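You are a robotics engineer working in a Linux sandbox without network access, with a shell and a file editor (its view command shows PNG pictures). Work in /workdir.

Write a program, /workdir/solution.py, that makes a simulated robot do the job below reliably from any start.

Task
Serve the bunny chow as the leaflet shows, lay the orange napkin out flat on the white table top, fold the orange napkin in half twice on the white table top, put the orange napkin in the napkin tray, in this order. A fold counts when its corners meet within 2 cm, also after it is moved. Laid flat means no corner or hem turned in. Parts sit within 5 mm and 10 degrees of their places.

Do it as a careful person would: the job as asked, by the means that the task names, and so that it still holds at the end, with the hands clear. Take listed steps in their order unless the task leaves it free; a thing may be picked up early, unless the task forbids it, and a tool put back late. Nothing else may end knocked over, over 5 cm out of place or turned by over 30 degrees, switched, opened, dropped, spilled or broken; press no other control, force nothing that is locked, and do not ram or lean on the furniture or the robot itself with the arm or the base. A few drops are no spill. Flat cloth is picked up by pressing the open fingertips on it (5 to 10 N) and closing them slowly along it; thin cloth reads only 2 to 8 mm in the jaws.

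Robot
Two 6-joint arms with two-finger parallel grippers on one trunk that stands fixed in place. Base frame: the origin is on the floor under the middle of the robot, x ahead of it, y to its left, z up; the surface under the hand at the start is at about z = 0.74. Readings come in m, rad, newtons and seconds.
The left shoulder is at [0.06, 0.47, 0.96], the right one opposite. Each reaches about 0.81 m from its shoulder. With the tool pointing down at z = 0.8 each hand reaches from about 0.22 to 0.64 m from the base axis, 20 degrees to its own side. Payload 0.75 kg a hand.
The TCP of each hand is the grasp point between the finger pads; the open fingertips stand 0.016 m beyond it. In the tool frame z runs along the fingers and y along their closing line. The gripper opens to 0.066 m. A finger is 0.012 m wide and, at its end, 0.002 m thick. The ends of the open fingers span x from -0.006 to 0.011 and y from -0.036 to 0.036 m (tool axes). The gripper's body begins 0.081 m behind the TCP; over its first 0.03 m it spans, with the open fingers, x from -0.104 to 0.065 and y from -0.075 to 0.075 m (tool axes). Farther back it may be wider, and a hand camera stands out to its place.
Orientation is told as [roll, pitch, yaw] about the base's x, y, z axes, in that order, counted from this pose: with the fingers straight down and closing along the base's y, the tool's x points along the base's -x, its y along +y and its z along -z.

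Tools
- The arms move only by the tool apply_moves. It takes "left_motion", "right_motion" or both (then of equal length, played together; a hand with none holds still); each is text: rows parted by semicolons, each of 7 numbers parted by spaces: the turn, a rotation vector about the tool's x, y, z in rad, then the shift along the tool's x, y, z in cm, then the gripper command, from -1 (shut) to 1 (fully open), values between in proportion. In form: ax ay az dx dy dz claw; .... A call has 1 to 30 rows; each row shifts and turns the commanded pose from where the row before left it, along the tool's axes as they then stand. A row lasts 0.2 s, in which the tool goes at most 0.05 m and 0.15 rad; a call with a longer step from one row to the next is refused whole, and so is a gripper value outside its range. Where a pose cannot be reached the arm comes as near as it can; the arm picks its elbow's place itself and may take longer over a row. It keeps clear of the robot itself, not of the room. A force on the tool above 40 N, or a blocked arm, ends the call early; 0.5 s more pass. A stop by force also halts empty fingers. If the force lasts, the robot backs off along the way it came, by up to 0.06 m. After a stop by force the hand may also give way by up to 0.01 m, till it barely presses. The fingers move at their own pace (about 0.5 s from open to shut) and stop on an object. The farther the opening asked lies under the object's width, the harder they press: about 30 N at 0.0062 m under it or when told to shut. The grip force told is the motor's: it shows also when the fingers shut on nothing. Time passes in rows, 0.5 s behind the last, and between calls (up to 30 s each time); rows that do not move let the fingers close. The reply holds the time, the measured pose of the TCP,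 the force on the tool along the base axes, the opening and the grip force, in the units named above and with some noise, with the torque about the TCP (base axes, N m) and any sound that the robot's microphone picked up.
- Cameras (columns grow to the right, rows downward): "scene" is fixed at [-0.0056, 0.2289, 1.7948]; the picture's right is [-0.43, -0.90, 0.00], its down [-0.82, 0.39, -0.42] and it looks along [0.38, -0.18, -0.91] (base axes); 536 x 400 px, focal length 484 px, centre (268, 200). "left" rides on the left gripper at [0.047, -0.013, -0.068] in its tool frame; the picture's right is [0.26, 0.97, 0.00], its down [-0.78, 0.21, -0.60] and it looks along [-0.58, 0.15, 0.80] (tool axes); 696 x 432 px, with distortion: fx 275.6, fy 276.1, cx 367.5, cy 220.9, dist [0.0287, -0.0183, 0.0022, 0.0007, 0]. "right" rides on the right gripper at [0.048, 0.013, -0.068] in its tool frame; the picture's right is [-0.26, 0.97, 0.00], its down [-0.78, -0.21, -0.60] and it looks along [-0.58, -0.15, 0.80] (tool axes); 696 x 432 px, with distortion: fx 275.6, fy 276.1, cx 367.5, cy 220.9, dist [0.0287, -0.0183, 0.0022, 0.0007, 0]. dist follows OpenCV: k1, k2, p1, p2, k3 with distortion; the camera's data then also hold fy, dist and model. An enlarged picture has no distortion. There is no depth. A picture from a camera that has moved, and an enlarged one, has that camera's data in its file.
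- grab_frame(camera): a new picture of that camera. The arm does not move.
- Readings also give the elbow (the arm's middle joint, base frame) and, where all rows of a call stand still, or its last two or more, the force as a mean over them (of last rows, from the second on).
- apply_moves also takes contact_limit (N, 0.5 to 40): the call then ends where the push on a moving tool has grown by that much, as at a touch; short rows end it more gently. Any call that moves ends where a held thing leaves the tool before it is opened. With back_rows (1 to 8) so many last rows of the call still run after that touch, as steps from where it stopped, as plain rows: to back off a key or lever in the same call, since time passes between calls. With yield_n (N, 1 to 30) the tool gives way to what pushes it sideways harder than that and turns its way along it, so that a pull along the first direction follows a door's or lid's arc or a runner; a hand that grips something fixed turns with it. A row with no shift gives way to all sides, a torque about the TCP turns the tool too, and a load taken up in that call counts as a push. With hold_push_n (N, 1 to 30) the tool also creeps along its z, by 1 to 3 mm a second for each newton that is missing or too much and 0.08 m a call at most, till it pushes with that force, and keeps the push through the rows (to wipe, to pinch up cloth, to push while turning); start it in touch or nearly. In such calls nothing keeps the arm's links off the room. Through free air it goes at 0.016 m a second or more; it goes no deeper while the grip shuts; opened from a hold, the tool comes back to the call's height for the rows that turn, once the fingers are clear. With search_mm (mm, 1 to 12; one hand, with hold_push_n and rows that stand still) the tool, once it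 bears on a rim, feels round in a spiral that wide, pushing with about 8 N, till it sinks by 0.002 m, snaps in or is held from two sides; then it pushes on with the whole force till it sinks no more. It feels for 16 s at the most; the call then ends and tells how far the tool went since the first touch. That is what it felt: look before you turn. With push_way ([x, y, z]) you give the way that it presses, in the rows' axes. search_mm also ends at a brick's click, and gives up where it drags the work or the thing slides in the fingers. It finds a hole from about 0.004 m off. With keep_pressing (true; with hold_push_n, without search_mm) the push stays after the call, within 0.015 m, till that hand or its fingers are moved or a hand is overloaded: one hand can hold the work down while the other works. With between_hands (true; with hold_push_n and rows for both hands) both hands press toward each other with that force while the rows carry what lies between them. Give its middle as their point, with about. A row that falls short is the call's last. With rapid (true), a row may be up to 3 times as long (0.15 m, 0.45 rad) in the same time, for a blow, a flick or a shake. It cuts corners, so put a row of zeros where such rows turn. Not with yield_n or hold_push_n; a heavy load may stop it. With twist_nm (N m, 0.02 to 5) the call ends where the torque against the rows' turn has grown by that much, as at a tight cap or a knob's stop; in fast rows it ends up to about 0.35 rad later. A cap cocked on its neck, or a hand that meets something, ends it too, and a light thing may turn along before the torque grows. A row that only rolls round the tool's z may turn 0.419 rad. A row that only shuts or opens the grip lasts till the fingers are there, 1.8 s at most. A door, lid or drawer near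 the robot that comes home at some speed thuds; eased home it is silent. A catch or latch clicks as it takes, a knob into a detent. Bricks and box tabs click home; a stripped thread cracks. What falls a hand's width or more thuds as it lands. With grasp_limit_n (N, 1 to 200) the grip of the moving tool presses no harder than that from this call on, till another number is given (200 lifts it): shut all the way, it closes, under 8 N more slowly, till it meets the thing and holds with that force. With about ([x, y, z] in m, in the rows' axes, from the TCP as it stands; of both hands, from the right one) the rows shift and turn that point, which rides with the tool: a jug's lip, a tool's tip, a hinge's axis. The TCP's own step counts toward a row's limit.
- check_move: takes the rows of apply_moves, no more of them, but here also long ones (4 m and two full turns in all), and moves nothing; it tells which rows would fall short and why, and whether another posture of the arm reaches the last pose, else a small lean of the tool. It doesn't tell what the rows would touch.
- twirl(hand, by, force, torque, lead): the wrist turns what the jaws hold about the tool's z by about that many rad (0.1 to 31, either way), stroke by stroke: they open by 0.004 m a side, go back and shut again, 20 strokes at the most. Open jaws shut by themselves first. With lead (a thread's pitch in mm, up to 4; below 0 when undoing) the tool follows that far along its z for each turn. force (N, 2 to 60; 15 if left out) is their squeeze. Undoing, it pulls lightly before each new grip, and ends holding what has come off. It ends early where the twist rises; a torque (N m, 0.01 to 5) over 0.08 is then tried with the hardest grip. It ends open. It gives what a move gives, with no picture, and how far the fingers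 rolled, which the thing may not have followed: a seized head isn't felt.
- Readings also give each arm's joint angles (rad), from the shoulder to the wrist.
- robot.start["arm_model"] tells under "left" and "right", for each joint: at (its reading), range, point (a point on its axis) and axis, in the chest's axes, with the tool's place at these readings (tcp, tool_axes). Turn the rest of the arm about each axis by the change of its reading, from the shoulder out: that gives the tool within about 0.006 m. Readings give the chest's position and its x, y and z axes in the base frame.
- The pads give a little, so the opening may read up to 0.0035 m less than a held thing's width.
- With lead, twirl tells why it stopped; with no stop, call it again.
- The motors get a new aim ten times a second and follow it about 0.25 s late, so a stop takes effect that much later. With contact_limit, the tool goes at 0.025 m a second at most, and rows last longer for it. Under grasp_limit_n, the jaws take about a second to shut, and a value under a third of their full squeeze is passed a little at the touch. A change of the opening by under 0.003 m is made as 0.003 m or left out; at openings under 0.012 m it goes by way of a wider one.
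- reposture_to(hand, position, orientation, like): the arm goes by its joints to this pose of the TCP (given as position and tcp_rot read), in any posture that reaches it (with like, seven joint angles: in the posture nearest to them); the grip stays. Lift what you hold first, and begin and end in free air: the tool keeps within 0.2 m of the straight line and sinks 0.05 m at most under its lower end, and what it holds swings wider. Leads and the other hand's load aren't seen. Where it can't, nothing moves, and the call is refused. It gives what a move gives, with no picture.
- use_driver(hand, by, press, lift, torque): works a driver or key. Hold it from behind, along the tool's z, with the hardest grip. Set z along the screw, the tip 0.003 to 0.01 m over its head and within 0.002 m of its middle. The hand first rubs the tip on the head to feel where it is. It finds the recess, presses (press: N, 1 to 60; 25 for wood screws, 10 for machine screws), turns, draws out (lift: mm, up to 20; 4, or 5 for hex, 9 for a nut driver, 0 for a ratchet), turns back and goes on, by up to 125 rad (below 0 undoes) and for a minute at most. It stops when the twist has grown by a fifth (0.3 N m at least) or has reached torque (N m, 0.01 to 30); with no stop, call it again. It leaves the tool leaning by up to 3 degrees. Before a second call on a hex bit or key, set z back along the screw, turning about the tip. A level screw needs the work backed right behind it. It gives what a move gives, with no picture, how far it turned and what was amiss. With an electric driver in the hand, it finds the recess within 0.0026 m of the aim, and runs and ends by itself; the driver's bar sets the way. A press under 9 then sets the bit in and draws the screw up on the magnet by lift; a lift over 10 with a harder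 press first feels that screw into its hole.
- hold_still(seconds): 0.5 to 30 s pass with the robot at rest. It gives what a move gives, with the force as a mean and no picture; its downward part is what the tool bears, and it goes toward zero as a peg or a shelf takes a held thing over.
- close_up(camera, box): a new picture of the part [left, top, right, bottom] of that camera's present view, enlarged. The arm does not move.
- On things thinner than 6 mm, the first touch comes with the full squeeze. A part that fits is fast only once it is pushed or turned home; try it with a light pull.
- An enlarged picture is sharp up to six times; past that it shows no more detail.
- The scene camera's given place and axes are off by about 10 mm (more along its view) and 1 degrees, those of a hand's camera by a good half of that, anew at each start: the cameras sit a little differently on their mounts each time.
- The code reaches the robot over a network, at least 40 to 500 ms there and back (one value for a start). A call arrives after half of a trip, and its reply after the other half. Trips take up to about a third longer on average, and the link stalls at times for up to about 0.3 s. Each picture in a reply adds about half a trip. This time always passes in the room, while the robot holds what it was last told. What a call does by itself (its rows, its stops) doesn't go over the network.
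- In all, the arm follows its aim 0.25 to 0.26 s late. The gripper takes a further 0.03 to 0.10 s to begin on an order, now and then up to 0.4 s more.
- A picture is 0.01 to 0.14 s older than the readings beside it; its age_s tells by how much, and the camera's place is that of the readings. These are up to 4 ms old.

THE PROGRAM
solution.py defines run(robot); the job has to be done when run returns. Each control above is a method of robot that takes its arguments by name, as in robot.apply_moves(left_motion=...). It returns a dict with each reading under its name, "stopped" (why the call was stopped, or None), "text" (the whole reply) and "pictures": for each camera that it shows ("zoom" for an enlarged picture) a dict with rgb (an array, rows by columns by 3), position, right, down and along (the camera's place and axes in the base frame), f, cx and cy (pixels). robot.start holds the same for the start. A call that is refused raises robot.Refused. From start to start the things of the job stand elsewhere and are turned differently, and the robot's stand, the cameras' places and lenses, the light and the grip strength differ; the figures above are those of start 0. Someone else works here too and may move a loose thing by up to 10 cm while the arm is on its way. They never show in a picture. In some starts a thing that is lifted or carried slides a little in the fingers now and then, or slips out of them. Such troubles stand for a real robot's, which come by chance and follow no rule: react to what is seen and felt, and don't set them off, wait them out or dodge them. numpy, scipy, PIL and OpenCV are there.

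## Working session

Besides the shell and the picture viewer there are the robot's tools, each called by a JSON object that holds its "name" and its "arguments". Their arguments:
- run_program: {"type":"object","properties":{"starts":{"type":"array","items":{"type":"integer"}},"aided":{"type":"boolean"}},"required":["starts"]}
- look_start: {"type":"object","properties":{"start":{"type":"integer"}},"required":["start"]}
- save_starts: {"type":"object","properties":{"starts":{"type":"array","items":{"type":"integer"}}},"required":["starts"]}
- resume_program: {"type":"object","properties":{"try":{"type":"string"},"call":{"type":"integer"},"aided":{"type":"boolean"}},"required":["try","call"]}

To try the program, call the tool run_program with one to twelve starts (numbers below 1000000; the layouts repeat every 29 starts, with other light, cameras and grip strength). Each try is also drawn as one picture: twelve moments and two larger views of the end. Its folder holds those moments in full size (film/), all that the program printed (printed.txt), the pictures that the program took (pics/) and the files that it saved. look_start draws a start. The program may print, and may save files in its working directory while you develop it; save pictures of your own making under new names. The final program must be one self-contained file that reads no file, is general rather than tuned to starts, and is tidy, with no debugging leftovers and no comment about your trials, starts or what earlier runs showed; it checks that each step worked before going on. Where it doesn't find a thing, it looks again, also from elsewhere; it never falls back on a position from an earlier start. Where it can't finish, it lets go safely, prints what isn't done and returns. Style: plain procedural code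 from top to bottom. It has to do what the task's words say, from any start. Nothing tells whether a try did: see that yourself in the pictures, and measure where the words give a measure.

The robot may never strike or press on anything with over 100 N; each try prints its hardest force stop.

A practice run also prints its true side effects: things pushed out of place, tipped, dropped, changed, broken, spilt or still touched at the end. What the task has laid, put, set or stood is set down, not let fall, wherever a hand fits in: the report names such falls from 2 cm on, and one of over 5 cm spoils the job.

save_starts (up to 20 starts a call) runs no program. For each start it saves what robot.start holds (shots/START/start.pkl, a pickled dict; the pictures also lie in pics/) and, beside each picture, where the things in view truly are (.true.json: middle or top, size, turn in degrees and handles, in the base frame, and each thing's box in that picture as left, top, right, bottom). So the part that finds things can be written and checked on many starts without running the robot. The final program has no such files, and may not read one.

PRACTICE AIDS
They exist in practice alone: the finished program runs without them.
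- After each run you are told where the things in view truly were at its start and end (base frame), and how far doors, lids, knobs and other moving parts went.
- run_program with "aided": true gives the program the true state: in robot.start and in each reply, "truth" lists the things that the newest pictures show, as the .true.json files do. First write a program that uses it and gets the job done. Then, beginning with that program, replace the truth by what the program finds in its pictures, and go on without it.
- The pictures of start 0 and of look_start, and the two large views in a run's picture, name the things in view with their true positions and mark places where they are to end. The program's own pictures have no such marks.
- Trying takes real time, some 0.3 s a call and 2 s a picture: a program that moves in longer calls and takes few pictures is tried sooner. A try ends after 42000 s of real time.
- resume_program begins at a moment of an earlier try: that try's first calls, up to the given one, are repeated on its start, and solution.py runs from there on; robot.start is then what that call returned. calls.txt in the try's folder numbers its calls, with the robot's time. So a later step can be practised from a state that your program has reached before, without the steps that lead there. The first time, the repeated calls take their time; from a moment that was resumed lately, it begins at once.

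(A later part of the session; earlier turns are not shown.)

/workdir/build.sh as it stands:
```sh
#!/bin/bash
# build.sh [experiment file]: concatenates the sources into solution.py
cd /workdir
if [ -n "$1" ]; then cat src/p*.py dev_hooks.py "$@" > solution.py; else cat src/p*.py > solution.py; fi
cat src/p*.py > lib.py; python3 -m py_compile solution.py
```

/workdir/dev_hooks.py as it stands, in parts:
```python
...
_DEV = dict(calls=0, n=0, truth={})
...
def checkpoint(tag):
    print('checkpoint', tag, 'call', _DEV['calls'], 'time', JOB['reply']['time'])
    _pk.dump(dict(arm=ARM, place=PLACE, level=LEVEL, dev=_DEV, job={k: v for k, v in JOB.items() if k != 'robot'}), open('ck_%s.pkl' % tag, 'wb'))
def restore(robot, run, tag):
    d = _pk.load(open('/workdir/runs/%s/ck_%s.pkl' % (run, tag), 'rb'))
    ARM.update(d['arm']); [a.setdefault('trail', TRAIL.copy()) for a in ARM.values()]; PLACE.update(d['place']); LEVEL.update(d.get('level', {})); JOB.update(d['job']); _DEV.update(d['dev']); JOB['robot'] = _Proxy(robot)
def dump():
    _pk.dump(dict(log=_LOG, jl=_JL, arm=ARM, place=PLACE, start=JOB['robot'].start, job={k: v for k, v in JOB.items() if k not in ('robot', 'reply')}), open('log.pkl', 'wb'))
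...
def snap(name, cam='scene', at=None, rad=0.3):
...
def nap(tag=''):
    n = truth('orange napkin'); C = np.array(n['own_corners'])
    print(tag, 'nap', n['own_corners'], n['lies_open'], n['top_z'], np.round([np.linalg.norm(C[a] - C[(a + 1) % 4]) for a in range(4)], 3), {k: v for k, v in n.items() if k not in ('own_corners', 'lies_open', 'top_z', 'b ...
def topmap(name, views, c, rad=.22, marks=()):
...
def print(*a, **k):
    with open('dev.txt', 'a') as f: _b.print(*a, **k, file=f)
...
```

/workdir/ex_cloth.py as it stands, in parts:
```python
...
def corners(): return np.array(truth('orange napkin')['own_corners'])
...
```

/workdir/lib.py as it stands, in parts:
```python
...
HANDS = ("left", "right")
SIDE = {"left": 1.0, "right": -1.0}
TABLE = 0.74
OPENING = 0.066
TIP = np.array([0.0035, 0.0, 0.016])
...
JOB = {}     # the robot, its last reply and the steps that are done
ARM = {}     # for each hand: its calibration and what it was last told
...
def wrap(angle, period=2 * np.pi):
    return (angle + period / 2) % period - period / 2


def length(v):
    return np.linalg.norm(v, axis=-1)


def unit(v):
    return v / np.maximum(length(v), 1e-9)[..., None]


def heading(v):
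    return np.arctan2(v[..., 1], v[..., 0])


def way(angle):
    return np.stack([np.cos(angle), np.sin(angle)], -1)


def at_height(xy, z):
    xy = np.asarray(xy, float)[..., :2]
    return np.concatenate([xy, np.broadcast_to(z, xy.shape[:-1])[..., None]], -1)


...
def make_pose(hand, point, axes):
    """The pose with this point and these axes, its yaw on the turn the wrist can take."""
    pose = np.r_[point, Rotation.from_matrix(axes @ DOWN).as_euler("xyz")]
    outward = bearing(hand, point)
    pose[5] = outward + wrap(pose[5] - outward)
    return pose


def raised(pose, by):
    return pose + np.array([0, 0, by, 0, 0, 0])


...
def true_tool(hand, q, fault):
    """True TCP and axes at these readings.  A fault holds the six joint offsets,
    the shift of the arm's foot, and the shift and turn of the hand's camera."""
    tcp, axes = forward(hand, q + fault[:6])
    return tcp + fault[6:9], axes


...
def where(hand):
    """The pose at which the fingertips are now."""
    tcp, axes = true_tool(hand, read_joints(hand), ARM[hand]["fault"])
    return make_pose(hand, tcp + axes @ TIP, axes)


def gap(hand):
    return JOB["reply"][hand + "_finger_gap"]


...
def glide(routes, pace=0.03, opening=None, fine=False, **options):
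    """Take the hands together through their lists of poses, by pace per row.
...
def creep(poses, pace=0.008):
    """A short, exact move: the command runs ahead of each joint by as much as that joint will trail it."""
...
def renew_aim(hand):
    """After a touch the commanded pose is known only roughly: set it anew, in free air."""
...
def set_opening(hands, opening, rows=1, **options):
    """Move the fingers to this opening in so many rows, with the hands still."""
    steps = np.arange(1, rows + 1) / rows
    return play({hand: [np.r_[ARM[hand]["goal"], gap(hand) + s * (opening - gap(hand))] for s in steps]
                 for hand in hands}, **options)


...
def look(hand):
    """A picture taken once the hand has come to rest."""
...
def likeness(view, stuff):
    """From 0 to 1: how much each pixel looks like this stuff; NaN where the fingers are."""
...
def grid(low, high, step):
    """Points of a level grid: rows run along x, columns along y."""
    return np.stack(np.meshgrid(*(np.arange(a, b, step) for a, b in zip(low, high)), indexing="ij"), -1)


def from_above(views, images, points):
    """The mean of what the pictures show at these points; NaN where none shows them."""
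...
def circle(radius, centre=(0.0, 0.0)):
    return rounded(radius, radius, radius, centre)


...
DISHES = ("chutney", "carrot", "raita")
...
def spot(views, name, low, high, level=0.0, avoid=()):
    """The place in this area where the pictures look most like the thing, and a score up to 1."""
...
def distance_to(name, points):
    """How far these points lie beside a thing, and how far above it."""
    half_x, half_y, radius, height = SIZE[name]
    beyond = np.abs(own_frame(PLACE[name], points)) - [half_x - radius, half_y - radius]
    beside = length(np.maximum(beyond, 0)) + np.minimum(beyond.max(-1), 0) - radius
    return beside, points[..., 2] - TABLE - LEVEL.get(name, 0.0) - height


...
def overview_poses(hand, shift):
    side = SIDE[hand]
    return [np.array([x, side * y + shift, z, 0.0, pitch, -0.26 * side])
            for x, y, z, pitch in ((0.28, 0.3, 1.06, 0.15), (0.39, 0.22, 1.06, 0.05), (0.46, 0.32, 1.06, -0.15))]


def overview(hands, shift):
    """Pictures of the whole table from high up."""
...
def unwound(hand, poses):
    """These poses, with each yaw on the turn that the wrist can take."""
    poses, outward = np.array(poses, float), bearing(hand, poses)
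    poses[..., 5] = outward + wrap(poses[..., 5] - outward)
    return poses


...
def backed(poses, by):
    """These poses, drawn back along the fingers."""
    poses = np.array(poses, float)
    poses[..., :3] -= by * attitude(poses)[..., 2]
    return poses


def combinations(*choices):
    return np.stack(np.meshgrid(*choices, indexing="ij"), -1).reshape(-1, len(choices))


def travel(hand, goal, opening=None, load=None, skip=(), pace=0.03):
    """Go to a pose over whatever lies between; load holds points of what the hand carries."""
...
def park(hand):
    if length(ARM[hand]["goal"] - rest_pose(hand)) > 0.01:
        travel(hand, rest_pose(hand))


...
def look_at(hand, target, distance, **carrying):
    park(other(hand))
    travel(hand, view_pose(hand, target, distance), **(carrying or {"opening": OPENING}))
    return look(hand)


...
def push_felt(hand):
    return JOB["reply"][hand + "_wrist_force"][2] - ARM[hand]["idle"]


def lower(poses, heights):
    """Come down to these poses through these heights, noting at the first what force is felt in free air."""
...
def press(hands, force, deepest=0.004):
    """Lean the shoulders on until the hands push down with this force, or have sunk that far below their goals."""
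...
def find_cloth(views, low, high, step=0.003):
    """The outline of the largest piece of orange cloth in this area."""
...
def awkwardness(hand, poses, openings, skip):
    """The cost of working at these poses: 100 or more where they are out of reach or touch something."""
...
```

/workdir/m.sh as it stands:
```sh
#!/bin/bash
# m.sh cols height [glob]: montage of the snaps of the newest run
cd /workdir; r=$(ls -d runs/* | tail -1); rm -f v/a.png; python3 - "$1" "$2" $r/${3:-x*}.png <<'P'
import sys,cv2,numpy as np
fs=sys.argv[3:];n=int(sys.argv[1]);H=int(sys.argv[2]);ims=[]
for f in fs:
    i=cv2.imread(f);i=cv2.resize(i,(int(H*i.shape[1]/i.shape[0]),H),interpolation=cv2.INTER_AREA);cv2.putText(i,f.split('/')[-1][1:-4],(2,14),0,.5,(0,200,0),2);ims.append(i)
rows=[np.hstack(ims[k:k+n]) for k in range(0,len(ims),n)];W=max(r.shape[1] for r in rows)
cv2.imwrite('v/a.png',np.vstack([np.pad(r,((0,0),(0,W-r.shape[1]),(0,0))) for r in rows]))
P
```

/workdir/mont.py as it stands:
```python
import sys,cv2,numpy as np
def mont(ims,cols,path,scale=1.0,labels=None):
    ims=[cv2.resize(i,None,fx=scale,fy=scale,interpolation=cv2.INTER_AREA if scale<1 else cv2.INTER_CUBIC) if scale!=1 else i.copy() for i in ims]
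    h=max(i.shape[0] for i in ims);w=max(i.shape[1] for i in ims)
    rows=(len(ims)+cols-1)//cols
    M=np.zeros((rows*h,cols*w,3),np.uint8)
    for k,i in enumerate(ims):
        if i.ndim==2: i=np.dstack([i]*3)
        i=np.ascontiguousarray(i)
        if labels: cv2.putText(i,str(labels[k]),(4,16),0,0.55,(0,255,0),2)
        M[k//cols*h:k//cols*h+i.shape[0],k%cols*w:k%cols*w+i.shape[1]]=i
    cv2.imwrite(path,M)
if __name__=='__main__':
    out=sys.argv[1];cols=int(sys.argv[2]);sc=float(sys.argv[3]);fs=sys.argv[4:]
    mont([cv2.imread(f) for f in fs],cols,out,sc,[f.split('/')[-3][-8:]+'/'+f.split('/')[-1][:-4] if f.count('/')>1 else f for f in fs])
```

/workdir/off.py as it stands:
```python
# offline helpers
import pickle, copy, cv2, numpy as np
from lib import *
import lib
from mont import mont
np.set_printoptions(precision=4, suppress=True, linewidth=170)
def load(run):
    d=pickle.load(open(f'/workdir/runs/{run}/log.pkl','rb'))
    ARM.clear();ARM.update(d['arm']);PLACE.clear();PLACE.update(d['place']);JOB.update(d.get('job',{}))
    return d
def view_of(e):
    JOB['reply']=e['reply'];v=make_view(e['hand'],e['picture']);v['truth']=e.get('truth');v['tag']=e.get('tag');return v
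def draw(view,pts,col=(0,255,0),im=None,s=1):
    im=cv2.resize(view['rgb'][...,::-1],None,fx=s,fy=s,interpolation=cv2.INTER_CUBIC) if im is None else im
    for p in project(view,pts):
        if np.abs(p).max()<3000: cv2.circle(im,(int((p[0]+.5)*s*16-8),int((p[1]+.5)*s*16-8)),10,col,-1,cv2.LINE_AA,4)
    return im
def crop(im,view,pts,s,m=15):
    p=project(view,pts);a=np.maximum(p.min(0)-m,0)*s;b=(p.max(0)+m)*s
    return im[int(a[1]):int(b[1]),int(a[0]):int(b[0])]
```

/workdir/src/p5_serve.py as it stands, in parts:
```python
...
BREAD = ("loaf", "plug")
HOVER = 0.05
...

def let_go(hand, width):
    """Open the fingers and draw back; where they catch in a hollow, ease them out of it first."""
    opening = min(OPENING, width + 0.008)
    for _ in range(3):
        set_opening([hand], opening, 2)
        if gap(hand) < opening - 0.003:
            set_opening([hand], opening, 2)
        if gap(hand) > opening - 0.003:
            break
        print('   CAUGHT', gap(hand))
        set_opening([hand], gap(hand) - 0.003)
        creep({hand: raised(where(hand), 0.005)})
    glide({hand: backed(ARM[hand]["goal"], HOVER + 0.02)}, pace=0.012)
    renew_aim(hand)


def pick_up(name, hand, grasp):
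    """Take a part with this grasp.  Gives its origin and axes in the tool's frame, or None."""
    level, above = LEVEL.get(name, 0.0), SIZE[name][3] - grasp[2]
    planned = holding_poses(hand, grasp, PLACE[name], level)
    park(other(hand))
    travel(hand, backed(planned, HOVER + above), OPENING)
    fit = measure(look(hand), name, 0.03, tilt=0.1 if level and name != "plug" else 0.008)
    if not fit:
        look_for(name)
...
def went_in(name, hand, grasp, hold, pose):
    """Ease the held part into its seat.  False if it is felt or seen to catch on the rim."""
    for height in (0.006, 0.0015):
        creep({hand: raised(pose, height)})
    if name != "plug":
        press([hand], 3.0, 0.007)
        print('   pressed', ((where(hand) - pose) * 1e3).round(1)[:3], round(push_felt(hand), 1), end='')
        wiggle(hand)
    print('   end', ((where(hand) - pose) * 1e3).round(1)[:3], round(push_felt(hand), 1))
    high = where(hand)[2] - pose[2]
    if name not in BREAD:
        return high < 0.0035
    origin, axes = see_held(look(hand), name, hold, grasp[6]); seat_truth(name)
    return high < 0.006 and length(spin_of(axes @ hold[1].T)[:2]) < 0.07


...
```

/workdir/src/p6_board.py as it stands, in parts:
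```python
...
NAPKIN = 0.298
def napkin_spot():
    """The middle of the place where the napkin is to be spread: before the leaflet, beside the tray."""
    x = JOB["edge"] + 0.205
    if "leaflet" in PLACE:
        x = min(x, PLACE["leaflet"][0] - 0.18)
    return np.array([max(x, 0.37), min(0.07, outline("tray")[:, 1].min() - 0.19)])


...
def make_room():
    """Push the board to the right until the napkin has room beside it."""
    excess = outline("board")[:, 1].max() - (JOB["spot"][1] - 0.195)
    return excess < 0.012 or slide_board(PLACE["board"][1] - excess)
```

View /workdir/v/a.png

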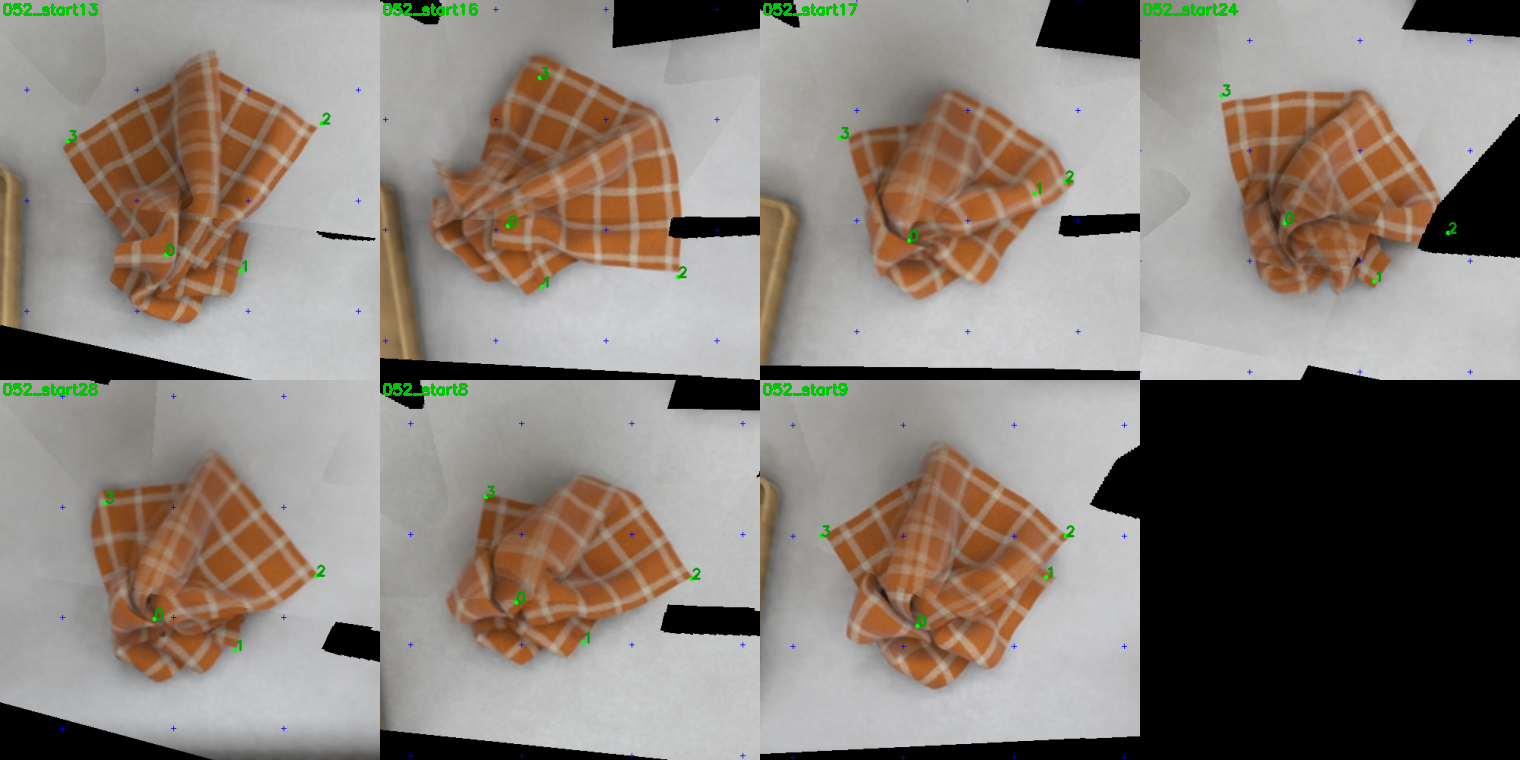

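```bash
cd /workdir; sed -n '/raita True/,/spoon True/p' runs/052_start17/dev.txt | cut -c1-130; python3 - <<'P'
from off import *
d=load('052_start17')
J=[j for j in d['jl'] if j['tag']=='spoon']
k=[i for i,j in enumerate(J) if j['gap']>.015 and J[i-1]['gap']<.0125 and i>5]
for j in J[k[0]-16:k[0]+2]:
    h=j['hand'];tcp,ax=true_tool(h,j['q'],ARM[h]['fault']);print(j['call'],h,make_pose(h,tcp+ax@TIP,ax),j['gap'],j['F'],len(j['cmd']),j['o'])
P
grep -n -A0 "" runs/052_start17/calls.txt | sed -n '232,240p' | cut -c1-250
```

```text
raita True 264.0
   grip spoon left [ 0.    0.    0.    0.   -0.6   3.14  0.01] 0.01 18.5 [2.1 0.3 3.5]
   held spoon 51 0.7 [-1.6  0.1 -1.4] [-0.7 -3.1 -0.9]
   aim [ -0.1   0.3  -2.1  -0.7  53.3 -19.6] None
   EST-TRUE held [-4.  -5.9  1.1] base [-4.9 -5.8] yaw -90
   held spoon 53 0.64 [1.2 0.  2.2] [ 0.   1.2 -0. ]
   aim [  0.    0.3   2.5   0.5 -21.6  -0.2] (76, 0.97)
   EST-TRUE held [-3.7 -5.6  1.5] base [-4.5 -4.6] yaw -91
   pressed [ 2.1 -1.4  5.4] 4.1   end [ 1.6 -1.4  5.4] 2.9
   held spoon 53 0.73 [-0.1  0.1  0.5] [-0.1 -3.  -0.1]
   aim [-0.1  0.   0.3 -0.  51.9 -2.3] None
   EST-TRUE held [-3.7 -5.8  1.4] base [-4.5 -4.6] yaw -91
   held spoon 53 0.73 [-0.1 -0.  -0. ] [ 0.  -0.1  0. ]
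   aim [ 0.   0.  -0.1  0.3  2.6  0.8] (72, 0.97)
   EST-TRUE held [-3.5 -6.2  0.8] base [-4.5 -4.5] yaw -91
   pressed [-0.6 -2.   2.5] 2.5   end [ 1.1 -2.1  2.7] 1.0
   CAUGHT 0.0099
   CAUGHT 0.01
   CAUGHT 0.01
   TRUE spoon [38.3  2. ] yaw 3 tilt 5 [0.749, 0.771]
   grip spoon left [0.   0.   0.   0.   0.3  0.   0.01] 0.01 18.4 [ 1.  -2.3  0. ]
   held spoon 56 0.93 [-0.7  0.  -0.6] [ 0.  -0.1 -0. ]
   aim [-0.  -0.8 -0.4  0.5  1.5 -0.7] None
   EST-TRUE held [-4.8 -5.9  3.5] base [-3.3 -5.5] yaw 91
   held spoon 56 0.93 [-0.  -0.   0.7] [-0.   1.3  0.2]
   aim [  0.    0.2   0.6   0.7 -23.7   2.7] (81, 0.96)
   EST-TRUE held [-4.2 -4.9  2.6] base [-4.8 -5.1] yaw 91
   pressed [ 1.7 -1.   4.6] 4.6   end [ 0.3 -0.4  3.6] 6.3
   held spoon 54 0.93 [ 1.2 -0.1  0.3] [ 0.1  2.5 -0.1]
   aim [ -0.1   1.1  -0.2  -0.2 -43.   -5.2] None
   EST-TRUE held [-4.5 -6.   2.5] base [-5.8 -2.1] yaw 91
   held spoon 55 0.93 [-0.4  0.  -0.1] [0.  0.5 0. ]
   aim [ 0.  -0.4  0.   0.8 -8.9 -0.2] (81, 0.96)
   EST-TRUE held [-4.5 -6.3  2.3] base [-4.6 -4.2] yaw 90
   pressed [ 0.9 -2.   4.2] 2.6   end [ 2.7 -3.2  4.2] 2.5
   held spoon 51 0.91 [ 1.6 -0.1  0.5] [0.  4.2 0.1]
   aim [ -0.1   1.5  -0.   -0.3 -73.5  -4. ] None
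   EST-TRUE held [-3.9 -7.8  2.7] base [-4.6 -4.2] yaw 90
   held spoon 51 0.91 [1.  0.1 1.2] [ 0.1  2.2 -0. ]
   aim [  0.2   1.    1.    0.7 -38.   -3. ] (82, 0.99)
   EST-TRUE held [-3.9 -5.3  2.9] base [-5.  -4.3] yaw 90
   pressed [ 1.6 -0.8  3.6] 6.4   end [ 1.1 -0.4  2.5] 4.6
   seen [2.9 1.6] yaw 2.1 high 4.4 tilt 2.1 share 1.00 0.0
   TRUE spoon [3.3 1.7] yaw 2 tilt 0 [0.749, 0.761]
spoon True 537.4
235 left [ 0.41    0.0152  0.7585  0.0026 -0.5251 -1.5983] 0.0094 [-2.3, 2.8, 5.5] 2 {}
236 left [ 0.41    0.0148  0.7585  0.0046 -0.5249 -1.6003] 0.0094 [-3.2, 2.8, 6.3] 2 {}
237 left [ 0.4116  0.0147  0.7587 -0.0034 -0.5275 -1.5914] 0.0094 [-0.5, 0.7, 4.8] 18 {}
238 left [ 0.4118  0.0144  0.7589 -0.0014 -0.5274 -1.5914] 0.0099 [-0.6, 1.7, 5.7] 2 {}
239 left [ 0.4119  0.0142  0.7589 -0.0012 -0.5293 -1.5914] 0.0099 [-0.5, 0.8, 6.9] 2 {}
240 left [ 0.4119  0.0142  0.7589 -0.0012 -0.5293 -1.5914] 0.0096 [-0.4, 0.6, 5.6] 1 {}
241 left [ 0.4117  0.016   0.7588 -0.0101 -0.522  -1.5841] 0.0096 [5.0, -6.1, -5.7] 1 {}
242 left [ 0.4116  0.0165  0.7591 -0.0098 -0.5239 -1.5842] 0.01 [4.8, -4.3, 0.1] 2 {}
243 left [ 0.4115  0.0165  0.7591 -0.0099 -0.5239 -1.5821] 0.01 [1.9, -1.1, 2.2] 2 {}
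244 left [ 0.4114  0.017   0.759  -0.012  -0.5231 -1.5811] 0.0095 [-6.3, 4.1, 0.1] 1 {}
245 left [ 0.4114  0.0191  0.7588 -0.0178 -0.5145 -1.5768] 0.0095 [2.5, -1.5, -5.8] 1 {}
246 left [ 0.4112  0.0196  0.759  -0.0217 -0.5148 -1.5798] 0.01 [1.9, -0.7, -0.3] 2 {}
247 left [ 0.4113  0.0195  0.7591 -0.0198 -0.5146 -1.5768] 0.01 [1.9, -1.9, 0.7] 2 {}
248 left [ 0.4111  0.0196  0.7591 -0.0197 -0.5146 -1.5788] 0.0095 [-4.0, 2.5, 0.6] 1 {}
249 left [ 0.4109  0.0185  0.7644 -0.0188 -0.5167 -1.577 ] 0.0095 [9.1, -8.5, -8.5] 1 {}
250 left [ 0.4078  0.0557  0.8045 -0.0424 -0.492  -1.5749] 0.0094 [9.1, -7.9, -6.4] 6 {}
251 left [ 0.4066  0.0564  0.8044 -0.05   -0.4875 -1.5697] 0.0658 [6.9, -7.4, -5.9] 1 {}
254 left [0.425  0.0424 0.8246 0.0487 0.2988 0.7465] 0.0658 [17.8, -16.7, -2.3] 27 {}
232:232 330.0 s apply_moves
233:233 330.8 s apply_moves
234:234 331.7 s apply_moves
235:235 332.7 s apply_moves
236:236 333.7 s apply_moves
237:237 338.0 s apply_moves
238:238 348.6 s apply_moves
239:239 359.2 s apply_moves
240:240 360.5 s apply_moves
```

```bash
cd /workdir; python3 - <<'P'
s=open('src/p5_serve.py').read()
a=s.index("def let_go");b=s.index("def pick_up")
s=s[:a]+'''def let_go(hand, width):
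    """Open the fingers and draw back; where they catch in a hollow, ease them out of it first."""
    opening, start = min(OPENING, width + 0.008), where(hand)
    for rise in (0.005, 0.01, 0.015):
        set_opening([hand], opening, 2)
        if gap(hand) < opening - 0.003:
            set_opening([hand], opening, 2)
        if gap(hand) > opening - 0.003:
            break
        print('   CAUGHT', gap(hand))
        set_opening([hand], 0.0)
        creep({hand: raised(start, rise)})
    else:
        set_opening([hand], opening, 2)
    glide({hand: backed(ARM[hand]["goal"], HOVER + 0.02)}, pace=0.012)
    renew_aim(hand)


'''+s[b:]
s=s.replace('''    high = where(hand)[2] - pose[2]
    if name not in BREAD:
        return high < 0.0035
''','''    high = where(hand)[2] - pose[2]
    if name == "spoon":
        return creep({hand: raised(where(hand), 0.002)})
    if name in DISHES:
        return high < 0.0035
''')
open('src/p5_serve.py','w').write(s)
P
cat > src/p7_napkin.py <<'P'


# ---------------------------------------------------------------- seeing the napkin

def cloth_map(views, middle, radius, step):
    """A grid of points on the table, and how much each looks like the napkin; NaN where it is not seen."""
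    points = at_height(grid(middle - radius, middle + radius, step), TABLE + 0.002)
    like = from_above(views, [likeness(view, "cloth") for view in views], points)
    for name in ("board", "tray"):
        like[distance_to(name, points)[0] < 0.004] = 0.0
    return points[..., :2], like


def find_corners(views, middle, radius, step=0.002):
    """Square corners of the cloth that lie flat on the table, as rows of [x, y, the way inward, score]."""
    half = int(0.04 / step)
    points, like = cloth_map(views, middle, radius + half * step, step)
    like, points = np.nan_to_num(like, nan=0.5), points[half:-half, half:-half]
    offsets, angles, scores = grid((-half * step,) * 2, ((half + 0.5) * step,) * 2, step), np.arange(0, 2 * np.pi, 0.08), []
    for angle in angles:
        near, far = np.sort([offsets @ way(angle - np.pi / 4), offsets @ way(angle + np.pi / 4)], axis=0)
        zones = ((like, (near > 0) & (near < 0.005) & (far < 0.036)), (like, (near > 0) & (far < 0.01)),
                 (1 - like, (near < 0) & (near > -0.005) & (far < 0.036)))
        scores.append(np.prod([cv2.matchTemplate(image, (zone / zone.sum()).astype(np.float32), cv2.TM_CCORR) for image, zone in zones], 0))
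    best, inward = np.max(scores, 0), angles[np.argmax(scores, 0)]
    peaks = (best == ndimage.maximum_filter(best, half)) & (best > 0.3)
    return np.c_[points[peaks], inward[peaks], best[peaks]][np.argsort(-best[peaks])]
P
./build.sh; cat > t25.py <<'P'
from off import *
import glob,time
for run in sorted(glob.glob('runs/052*'))+sorted(glob.glob('runs/051*'))+['runs/050_start1','runs/050_start7','runs/050_start27']:
    d=load(run[5:]);L=[e for e in d['log'] if e['tag']=='heap'] or [e for e in d['log'][:6] if e['hand']=='left']
    T=L[-1]['truth']['orange napkin'];C=np.array(T['own_corners'])[:,:2]
    vs=[view_of(e) for e in L];t=time.time();F=find_corners(vs,np.array(T['centre'][:2]),.18)
    print(run[5:],' | '.join('%.2f c%d:%d r%d a%d'%(f[3],length(C-f[:2]).argmin(),length(C-f[:2]).min()*1e3,length(f[:2]-JOB['cloth'].mean(0))*1e3,np.degrees(wrap(f[2]-heading(JOB['cloth'].mean(0)-f[:2])))) for f in F[:6]),'%.1fs'%(time.time()-t))
P
python3 t25.py
```

```text
052_start13 0.79 c3:7 r121 a4 | 0.71 c2:7 r126 a-14 | 0.59 c1:34 r67 a65 | 0.57 c1:24 r103 a5 | 0.57 c0:56 r110 a-47 | 0.56 c1:65 r121 a35 0.2s
052_start16 0.70 c1:16 r103 a14 | 0.67 c2:4 r122 a-11 | 0.63 c2:35 r97 a-83 | 0.62 c1:56 r76 a-66 | 0.56 c2:68 r99 a-38 | 0.55 c0:57 r121 a-26 0.2s
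052_start17 0.76 c3:8 r103 a-3 | 0.65 c2:9 r112 a-10 | 0.60 c0:79 r92 a-10 | 0.57 c0:57 r107 a0 | 0.54 c2:31 r99 a53 | 0.54 c0:41 r100 a-32 0.1s
052_start24 0.81 c3:7 r124 a2 | 0.64 c3:84 r90 a35 | 0.60 c3:54 r99 a18 | 0.59 c3:132 r95 a-21 | 0.59 c1:6 r96 a-14 | 0.59 c0:65 r106 a-16 0.1s
052_start28 0.68 c2:1 r114 a-5 | 0.60 c3:38 r88 a16 | 0.59 c3:13 r105 a-1 | 0.59 c0:47 r77 a47 | 0.56 c3:42 r90 a-14 | 0.56 c1:36 r94 a-9 0.1s
052_start8 0.84 c3:3 r101 a-16 | 0.74 c2:3 r109 a-9 | 0.60 c1:21 r79 a0 | 0.56 c2:37 r81 a-88 | 0.56 c0:60 r99 a19 | 0.56 c1:49 r66 a-70 0.1s
052_start9 0.81 c3:3 r117 a2 | 0.74 c2:2 r110 a-13 | 0.66 c0:65 r112 a-1 | 0.59 c2:34 r98 a54 | 0.59 c1:7 r94 a10 | 0.57 c0:57 r107 a27 0.1s
051_start0 0.77 c3:11 r98 a-14 | 0.71 c2:13 r117 a-12 | 0.58 c0:64 r102 a13 | 0.55 c0:59 r95 a-45 | 0.55 c2:50 r87 a-89 | 0.54 c2:43 r103 a61 0.1s
051_start14 0.70 c3:7 r119 a-8 | 0.69 c2:3 r103 a-14 | 0.56 c1:9 r100 a-10 | 0.55 c1:38 r88 a56 | 0.55 c3:57 r86 a10 | 0.53 c2:121 r104 a2 0.1s
051_start15 0.78 c3:7 r114 a0 | 0.73 c2:8 r123 a-9 | 0.59 c3:48 r87 a16 | 0.58 c2:41 r95 a-84 | 0.58 c2:48 r156 a46 | 0.56 c1:33 r102 a8 0.2s
051_start2 0.74 c3:4 r94 a1 | 0.59 c0:59 r104 a21 | 0.59 c2:3 r113 a-6 | 0.54 c1:28 r72 a-67 | 0.54 c2:37 r89 a-75 | 0.54 c2:38 r100 a53 0.1s
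051_start3 0.75 c2:1 r109 a-8 | 0.65 c1:37 r99 a8 | 0.60 c3:1 r108 a24 | 0.58 c0:63 r110 a1 | 0.55 c2:42 r78 a-84 | 0.55 c2:41 r92 a58 0.1s
051_start4 0.73 c2:2 r119 a-16 | 0.71 c3:4 r124 a-4 | 0.65 c2:143 r109 a6 | 0.59 c1:61 r106 a3 | 0.59 c1:43 r67 a-81 | 0.59 c0:59 r123 a16 0.2s
051_start5 0.75 c3:5 r100 a21 | 0.64 c2:5 r118 a-15 | 0.59 c0:61 r108 a12 | 0.57 c0:46 r99 a-36 | 0.57 c2:41 r107 a53 | 0.56 c2:41 r87 a-92 0.2s
051_start6 0.75 c3:2 r97 a-12 | 0.68 c2:3 r122 a-7 | 0.63 c0:59 r112 a14 | 0.55 c2:39 r104 a61 | 0.53 c2:72 r99 a42 | 0.52 c0:66 r96 a8 0.2s
050_start1 0.78 c3:5 r125 a2 | 0.70 c2:5 r130 a-3 | 0.57 c0:66 r107 a-58 | 0.56 c2:43 r105 a-79 | 0.54 c1:35 r87 a-74 | 0.54 c0:65 r120 a-27 0.1s
050_start7 0.81 c3:19 r131 a0 | 0.68 c2:6 r115 a-10 | 0.58 c3:13 r112 a17 | 0.57 c2:30 r103 a49 | 0.57 c3:113 r86 a30 | 0.55 c0:65 r105 a-16 0.1s
050_start27 0.82 c3:1 r98 a-10 | 0.66 c2:0 r118 a-9 | 0.58 c2:72 r99 a40 | 0.57 c3:47 r81 a-38 | 0.56 c3:112 r96 a49 | 0.56 c0:63 r115 a1 0.2s
```

```bash
cd /workdir; python3 - <<'P'
s=open('src/p7_napkin.py').read()
a=s.index("        near, far = np.sort");b=s.index("        scores.append")
s=s[:a]+'''        u, v = offsets @ way(angle - np.pi / 4), offsets @ way(angle + np.pi / 4)
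        zones = [(like, (np.minimum(u, v) > 0.001) & (np.maximum(u, v) < 0.009))]
        for across, along in ((u, v), (v, u)):
            zones += [(image, (np.abs(across - side) < 0.002) & (np.abs(along - 0.018) < 0.018)) for image, side in ((like, 0.003), (1 - like, -0.003))]
'''+s[b:]
open('src/p7_napkin.py','w').write(s)
P
./build.sh; python3 t25.py
```

```text
052_start13 0.87 c3:7 r121 a4 | 0.78 c2:7 r126 a-14 | 0.43 c1:66 r123 a26 | 0.38 c1:25 r105 a10 | 0.34 c0:58 r111 a-37 | 0.32 c2:115 r124 a-9 0.2s
052_start16 0.75 c2:4 r123 a-7 | 0.54 c1:15 r103 a18 | 0.45 c3:24 r129 a2 0.2s
052_start17 0.79 c3:6 r105 a-3 | 0.70 c2:10 r112 a-13 | 0.50 c0:82 r94 a-1 | 0.42 c0:57 r107 a0 0.2s
052_start24 0.86 c3:7 r124 a2 | 0.44 c1:25 r86 a49 | 0.44 c1:8 r99 a-2 0.2s
052_start28 0.82 c2:2 r116 a-5 | 0.47 c3:14 r111 a-8 | 0.41 c3:108 r108 a10 | 0.37 c0:62 r108 a17 | 0.33 c1:36 r97 a0 0.2s
052_start8 0.94 c3:3 r101 a-16 | 0.88 c2:1 r109 a-13 | 0.47 c0:66 r119 a-6 | 0.42 c1:19 r80 a9 | 0.39 c1:57 r97 a33 0.2s
052_start9 0.94 c3:3 r117 a2 | 0.83 c2:2 r110 a-13 | 0.69 c0:65 r112 a-1 | 0.49 c1:7 r94 a10 | 0.42 c0:79 r100 a-4 | 0.34 c3:133 r114 a11 0.2s
051_start0 0.83 c2:13 r117 a-13 | 0.80 c3:10 r99 a-13 | 0.52 c0:64 r100 a30 | 0.31 c1:35 r84 a4 0.2s
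051_start14 0.82 c2:6 r105 a-11 | 0.69 c3:7 r119 a-8 | 0.44 c1:14 r101 a1 | 0.40 c2:38 r87 a59 | 0.37 c2:120 r105 a-1 0.2s
051_start15 0.92 c2:8 r123 a-9 | 0.83 c3:8 r114 a-3 | 0.51 c1:33 r102 a8 | 0.43 c3:138 r107 a19 | 0.39 c2:48 r156 a46 | 0.39 c2:71 r157 a-35 0.2s
051_start2 0.76 c3:5 r96 a0 | 0.62 c2:2 r113 a-10 | 0.50 c0:59 r105 a17 | 0.33 c0:46 r94 a-45 0.2s
051_start3 0.88 c2:1 r109 a-7 | 0.65 c1:39 r100 a5 | 0.48 c3:2 r107 a12 | 0.42 c0:63 r110 a5 0.2s
051_start4 0.87 c2:2 r119 a-16 | 0.70 c3:4 r124 a-4 | 0.49 c2:143 r110 a7 | 0.44 c0:59 r124 a17 | 0.43 c1:61 r108 a7 | 0.43 c2:25 r131 a140 0.2s
051_start5 0.79 c2:5 r118 a-15 | 0.70 c3:5 r100 a25 | 0.50 c0:63 r109 a15 | 0.42 c0:49 r97 a-34 | 0.32 c0:31 r69 a28 | 0.31 c1:28 r95 a0 0.2s
051_start6 0.79 c3:2 r97 a-12 | 0.72 c2:3 r122 a-7 | 0.57 c0:59 r111 a17 | 0.35 c0:69 r96 a15 0.2s
050_start1 0.83 c2:5 r130 a-3 | 0.83 c3:3 r126 a-1 | 0.33 c0:65 r106 a-57 0.2s
050_start7 0.84 c3:19 r131 a0 | 0.79 c2:6 r115 a-10 0.2s
050_start27 0.91 c3:1 r98 a-10 | 0.73 c2:1 r118 a-12 | 0.47 c0:65 r116 a9 | 0.44 c1:36 r82 a18 | 0.35 c3:109 r98 a33 0.2s
```

```bash
cd /workdir; python3 - <<'P'
s=open('src/p6_board.py').read()
s=s.replace('x = JOB["edge"] + 0.205','x = JOB["edge"] + 0.195').replace('min(0.07, outline','min(0.03, outline')
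open('src/p6_board.py','w').write(s)
open('src/p7_napkin.py','a').write('''

def see_napkin():
    """Look down on the napkin until all of its outline has been seen.  Gives the pictures, or None."""
    for shift in (None, 0.03, -0.04):
        if shift or JOB["cloth"] is None:
            for hand in HANDS:
                travel(hand, overview_poses(hand, (shift or 0.0) * SIDE[hand])[0])
            JOB["cloth"] = find_cloth(overview(HANDS, shift or 0.0), (0.15, -0.4), (0.8, 0.7))
        if JOB["cloth"] is None:
            continue
        middle = (JOB["cloth"].min(0) + JOB["cloth"].max(0)) / 2
        views, targets = [], [middle + [0.06, -0.03], middle + [-0.06, 0.0]]
        while targets and len(views) < 5:
            views.append(look_at("left", targets.pop(), 0.35))
            JOB["cloth"] = find_cloth(views, middle - 0.3, middle + 0.3, 0.002)
            if JOB["cloth"] is not None and not targets:
                around = JOB["cloth"] + 0.012 * unit(JOB["cloth"] - JOB["cloth"].mean(0))
                hidden = np.isnan(from_above(views, [likeness(view, "table") for view in views], at_height(around[None], TABLE))[0])
                targets = [around[hidden][hidden.sum() // 2]] if hidden.sum() > 2 else []
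        if JOB["cloth"] is not None:
            return views
    return None


# ---------------------------------------------------------------- handling the napkin

PINCH, INSET = 0.036, 0.03


def cloth_pose(hand, point, height, yaw, opening=0.0):
    """The most upright pose that reaches this point with this yaw, and its cost.  Open fingertips are kept level."""
    angles = combinations(np.arange(-0.6, 0.61, 0.075), np.arange(-0.9, 0.91, 0.1), [yaw])
    poses = unwound(hand, np.c_[np.tile(at_height(point, TABLE + height), (len(angles), 1)), angles])
    cost = awkwardness(hand, poses, np.full(len(poses), opening), ["heap"]) + (angles[:, :2] ** 2) @ [2 + 800 * opening, 2]
    return poses[cost.argmin()], cost.min()


def plan_pull(start, end, yaw, turned=0.0, opening=PINCH, hands=HANDS):
    """The cost, hand and two poses of the easiest way to pinch the cloth at one point and set it down at another."""
    plans = []
    for hand in hands:
        for flip in (0.0, np.pi):
            first, first_cost = cloth_pose(hand, start, 0.0, yaw + flip, opening)
            last, last_cost = cloth_pose(hand, end, 0.0, yaw + flip + turned, opening / 3)
            plans.append((first_cost + last_cost + 100 * (abs(last[5] - first[5]) > np.pi), hand, first, last))
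    return min(plans, key=lambda plan: plan[0])


def holds(hands):
    return all(gap(hand) > 0.001 for hand in hands)


def pinch(poses, opening=PINCH, force=7.0):
    """Press the open fingertips on the cloth and close them slowly along it.  True if all hands hold it."""
    glide({hand: raised(pose, 0.04) for hand, pose in poses.items()}, pace=0.015, opening=opening, grasp_limit_n=200)
    lower(poses, [0.022, 0.01, 0.002])
    press(poses, force, 0.012)
    print('   touch', [(((where(h) - poses[h]) * 1e3).round(1)[:3], round(push_felt(h), 1)) for h in poses], end='')
    set_opening(poses, 0.013, int(opening / 0.008) + 1)
    for _ in range(4):
        set_opening(poses, 0.0)
        if all(JOB["reply"][hand + "_grasp_force"] > 15 for hand in poses):
            break
    print(' gap', [gap(h) for h in poses])
    return holds(poses)


def lift_off(hands, height=0.07):
    glide({hand: raised(where(hand), height) for hand in hands}, pace=0.015)
    for hand in hands:
        renew_aim(hand)


def smooth_down(poses):
    """Set the pinched cloth down, and stroke the pinch flat with the opening fingers."""
    lower(poses, [0.014, 0.002])
    press(poses, 4.0, 0.012)
    set_opening(poses, PINCH + 0.008, 6)
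    lift_off(poses)


def hover(poses):
    """Bring the open hands over these poses; a hand that has none goes out of the way."""
    for hand in HANDS:
        if hand not in poses:
            park(hand)
    for hand in sorted(poses, reverse=True):
        travel(hand, raised(poses[hand], 0.09), OPENING, skip=["heap"])


def closer_corner(hand, corner):
    """A corner as this hand's own camera shows it; the corner as given if only cloth is seen there, else None."""
    view = look(hand)
    found = find_corners([view], corner[:2], 0.02)
    if len(found) and found[0, 3] > 0.45 and abs(wrap(found[0, 2] - corner[2])) < 0.5:
        print('   corner', hand, (found[0] - corner).round(3))
        return found[0]
    like = cloth_map([view], corner[:2] + INSET * way(corner[2]), 0.01, 0.002)[1]
    print('   no corner', hand, np.nan_to_num(like, nan=1.0).mean())
    return corner if np.nan_to_num(like, nan=1.0).mean() > 0.5 else None


def take_corners(corners, poses):
    """Pinch these corners, each with its hand, at about these poses.  True if all are held."""
    hover(poses)
    for hand, corner in corners.items():
        seen = closer_corner(hand, corner)
        if seen is None:
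            return False
        poses[hand] = np.r_[seen[:2] + INSET * way(seen[2]), poses[hand][2:]]
    if pinch(poses):
        return True
    smooth_down(poses)
    return False


def pull_corner(corner, place, inward):
    """Take a corner and draw it along the table to this place, pointing this way inward."""
    cost, hand, first, last = plan_pull(corner[:2] + INSET * way(corner[2]), place + INSET * way(inward), corner[2], wrap(inward - corner[2]))
    print('   pull', hand, cost, first, last)
    if cost < 100 and take_corners({hand: corner}, {hand: first}):
        glide({hand: [raised(where(hand), 0.018), raised(last, 0.018)]}, pace=0.012)
        smooth_down({hand: last})


def corner_pair(views):
    """Two corners that seem to be the ends of one hem, by hand, or None."""
    found = find_corners(views, JOB["cloth"].mean(0), 0.24)[:8]
    pairs = [(a[3] + b[3] + 6 * min(length(a[:2] - b[:2]), 0.24) + (a[1] - b[1]), i, j) for i, a in enumerate(found) for j, b in enumerate(found)
             if a[1] > b[1] and 0.13 < length(a[:2] - b[:2]) < NAPKIN + 0.02]
    return dict(zip(HANDS, found[list(max(pairs)[1:])])) if pairs else None
''')
P
cat > e11.py <<'P'
def resume(robot, base, tag):
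    restore(robot, base + '_' + _os.getcwd().split('_')[-1], tag); _DEV['n'] = 0
def run(robot):
    resume(robot,'052','room')
    try:
        JOB['tag']='heap';JOB['spot']=spot=napkin_spot();make_room()
        for _ in range(3):
            vs=see_napkin();C=corner_pair(vs);nap();print(C,len(vs));topmap('heap',vs,JOB['cloth'].mean(0),marks=[c[:2] for c in C.values()])
            P={h:cloth_pose(h,c[:2]+INSET*way(c[2]),0,c[2]+np.pi,PINCH) for h,c in C.items()};print(P)
            if max(p[1] for p in P.values())<3: break
            shift=spot+[.05,0]-(C['left'][:2]+C['right'][:2])/2
            pull_corner(C['right'],C['right'][:2]+shift,C['right'][2])
        P={h:p[0] for h,p in P.items()}
        print(take_corners(C,P));checkpoint('held')
        x0=spot[0]+.128-.3
        def both(x,z,span): return {h:cloth_pose(h,[x,spot[1]+SIDE[h]*span/2],z,SIDE[h]*np.pi/4)[0] for h in HANDS}
        top=both(x0,.31,.18)
        glide({h:[raised(where(h),.04),top[h]] for h in HANDS},pace=.02);nap()
        for span in np.arange(.19,.275,.01):
            creep(both(x0,.31,span));print('span',round(span,3),round(where('left')[1]-where('right')[1],4),[gap(h) for h in HANDS],[JOB['reply'][h+'_wrist_force'] for h in HANDS])
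        snap('hang',at=[x0,spot[1],.9],rad=.25);nap()
    finally: dump()
P
./build.sh e11.py
```

```text
(no output)
```

{"name": "resume_program", "arguments": {"try": "052_start8", "call": 285, "aided": true}}

```text
start 8: the program ran to its end; ended at 524 s after 50 calls; force stops 0; side effects: bc napkin is still touched; picture: runs/053_start8/film.png
truly, at the start (base frame, m): serving board middle [0.293, -0.067, 0.748], turned -87.0 degrees; curry-filled loaf middle [0.48, -0.174, 0.77], turned 85.0 degrees; bread plug middle [0.311, -0.301, 0.752], turned -95.0 degrees; sambal spoon middle [0.503, -0.043, 0.746], turned 108.0 degrees; carrot sambal dish middle [0.516, -0.353, 0.756], turned -104.0 degrees; chutney dish middle [0.562, -0.154, 0.756], turned 70.0 degrees; raita dish middle [0.31, -0.38, 0.756], turned 47.0 degrees; orange napkin middle [0.455, 0.181, 0.76], its own corners [[0.439, 0.205, 0.74], [0.402, 0.144, 0.758], [0.46, 0.046, 0.741], [0.534, 0.232, 0.742]], 27% lying open; white table top top [0.506, 0.04, 0.74], turned -90.0 degrees; tray top [0.357, 0.433, 0.745], turned -79.0 degrees; leaflet middle [0.707, -0.158, 0.873], turned -91.0 degrees; napkin tray middle [0.357, 0.433, 0.754], turned -79.0 degrees
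truly, at the end (base frame, m): serving board middle [0.327, -0.288, 0.748], turned -83.0 degrees; curry-filled loaf middle [0.319, -0.225, 0.779], turned -83.0 degrees; bread plug middle [0.32, -0.227, 0.812], turned 97.0 degrees; sambal spoon middle [0.275, -0.337, 0.755], turned -83.0 degrees; carrot sambal dish middle [0.377, -0.293, 0.765], turned -159.0 degrees; chutney dish middle [0.386, -0.356, 0.765], turned -2.0 degrees; orange napkin middle [0.199, 0.167, 0.875], its own corners [[0.211, 0.214, 0.803], [0.174, 0.135, 0.687], [0.218, 0.189, 0.804], [0.221, 0.192, 1.027]], 14% lying open; white table top top [0.506, 0.04, 0.74], turned -90.0 degrees; tray top [0.357, 0.433, 0.745], turned -79.0 degrees; napkin tray middle [0.357, 0.433, 0.754], turned -79.0 degrees
```

```bash
cd /workdir; cat $(ls -d runs/* | tail -1)/dev.txt | cut -c1-260; ./m.sh 3 420
```

```text
   slide [ 0.3224 -0.2424  4.8289] -0.2848304477778558
   push right [ 0.3094 -0.1311  0.747   0.      0.2     1.6873] 0.26750132863670406
   slide [ 0.328  -0.288   4.8358] -0.2848304477778558
 nap [[0.439, 0.205, 0.74], [0.402, 0.144, 0.758], [0.46, 0.046, 0.741], [0.534, 0.232, 0.742]] 0.27 0.807 [0.074 0.115 0.2   0.099] {}
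{'left': array([0.5365, 0.2319, 3.76  , 0.9063]), 'right': array([0.4625, 0.0459, 1.36  , 0.8939])} 2
{'left': (array([ 0.512 ,  0.2145,  0.74  , -0.    , -0.    ,  0.6184]), np.float64(3.515361408891134e-30)), 'right': (array([ 0.4687,  0.0753,  0.74  , -0.    ,  0.6   , -1.7816]), np.float64(1.6417194717547465))}
   corner left [ 0.002  0.    -0.08   0.063]
   corner right [0.    0.    0.    0.016]
   touch [(array([ 2.5, -1.6,  1.9]), 8.0), (array([0.3, 2.5, 5.3]), 6.6)] gap [0.0015, 0.0022]
True
checkpoint held call 323 time 507.9
 nap [[0.228, 0.15, 0.796], [0.206, -0.082, 0.773], [0.204, -0.058, 1.051], [0.207, 0.137, 1.013]] 0.15 1.051 [0.234 0.279 0.199 0.218] {}
span 0.19 0.1908 [0.0015, 0.0022] [[2.6, -7.3, 1.5], [5.2, 13.2, 1.8]]
span 0.2 0.1989 [0.0015, 0.0022] [[4.9, -10.7, 4.4], [4.7, 13.8, 4.2]]
span 0.21 0.2105 [0.0015, 0.0022] [[3.7, -8.6, 1.8], [2.5, 6.7, -0.2]]
span 0.22 0.2197 [0.0015, 0.0022] [[3.9, -9.9, 3.5], [3.8, 12.3, 4.0]]
span 0.23 0.2288 [0.0015, 0.0022] [[4.0, -11.8, 4.8], [3.7, 13.6, 3.6]]
span 0.24 0.2341 [0.0015, 0.0022] [[5.2, -15.1, 4.5], [4.2, 16.0, 3.6]]
span 0.25 0.2422 [0.0015, 0.0025] [[4.9, -21.0, 4.1], [3.6, 22.8, 2.9]]
span 0.26 0.2475 [0.0022, 0.0031] [[4.7, -28.9, 4.3], [3.9, 29.3, 3.0]]
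   [333] stop: stopped in row 1 (right hand): the held thing left the tool; the commanded pose is now the measured one [('stopped in row 1 (right hand)', 'the held thing left the tool; the commanded pose is now the measured one')]
span 0.27 0.2975 [0.0015, 0.0] [[0.3, -0.6, 1.0], [1.1, 2.1, 1.6]]
 nap [[0.208, 0.219, 0.804], [0.175, 0.12, 0.688], [0.222, 0.134, 0.802], [0.221, 0.192, 1.027]] 0.16 1.058 [0.156 0.124 0.232 0.225] {}
```

View /workdir/v/a.png

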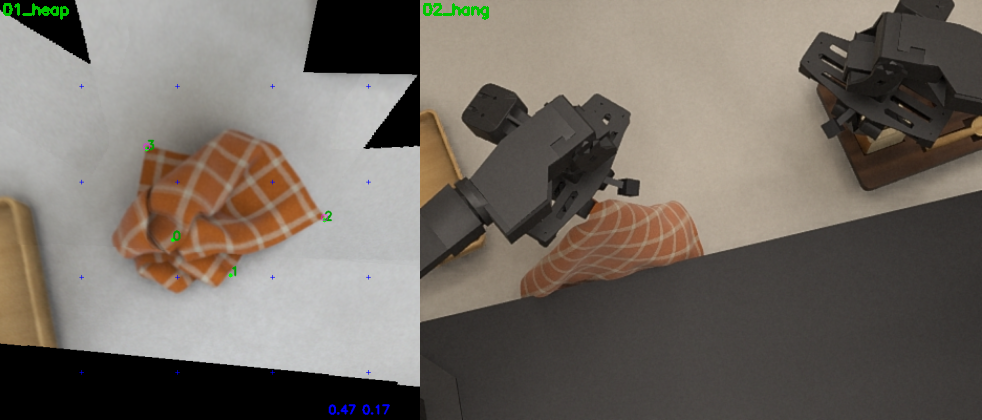

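```bash
cd /workdir; cat >> src/p7_napkin.py <<'P'


def hem_poses(x, height, span, opening=0.0):
    """Both hands at the ends of a hem that runs across the napkin's place."""
    return {hand: cloth_pose(hand, [x, JOB["spot"][1] + SIDE[hand] * span / 2], height, SIDE[hand] * np.pi / 4, opening)[0] for hand in HANDS}


def stretch(x, height, span):
    """Part the hands until the hem between them holds them back.  Gives the span at which it is just taut."""
    for span in np.arange(span + 0.01, 0.36, 0.01):
        creep(hem_poses(x, height, span))
        reached = where("left")[1] - where("right")[1]
        if span - reached > 0.004 or not holds(HANDS):
            break
    return reached - 0.004
P
cat > e11.py <<'P'
def resume(robot, base, tag):
    restore(robot, base + '_' + _os.getcwd().split('_')[-1], tag); _DEV['n'] = 0
def top(name='top'):
    JOB['cloth']=JOB['spot']+circle(.1);vs=see_napkin();nap(name);topmap(name,vs,JOB['spot']);return vs
def run(robot):
    resume(robot,'053','held')
    try:
        spot=JOB['spot'];end=spot[0]+.128;x0=end-.29
        T=hem_poses(x0+.04,.32,.18)
        glide({h:[raised(where(h),.04),T[h]] for h in HANDS},pace=.02)
        span=stretch(x0+.04,.32,.18);print(span);nap()
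        glide(hem_poses(x0,.31,span),pace=.02);nap();checkpoint('hang');snap('hang',at=[x0,spot[1],.9],rad=.25)
        for s in (.3,.6,1):
            glide(hem_poses(x0+s*(end-x0),.29-s*.27,span),pace=.02);snap('lay',at=[*spot,.8],rad=.25);nap()
        smooth_down(hem_poses(end,0,span,PINCH/3))
        top();checkpoint('laid')
    finally: dump()
P
./build.sh e11.py
```

```text
(no output)
```

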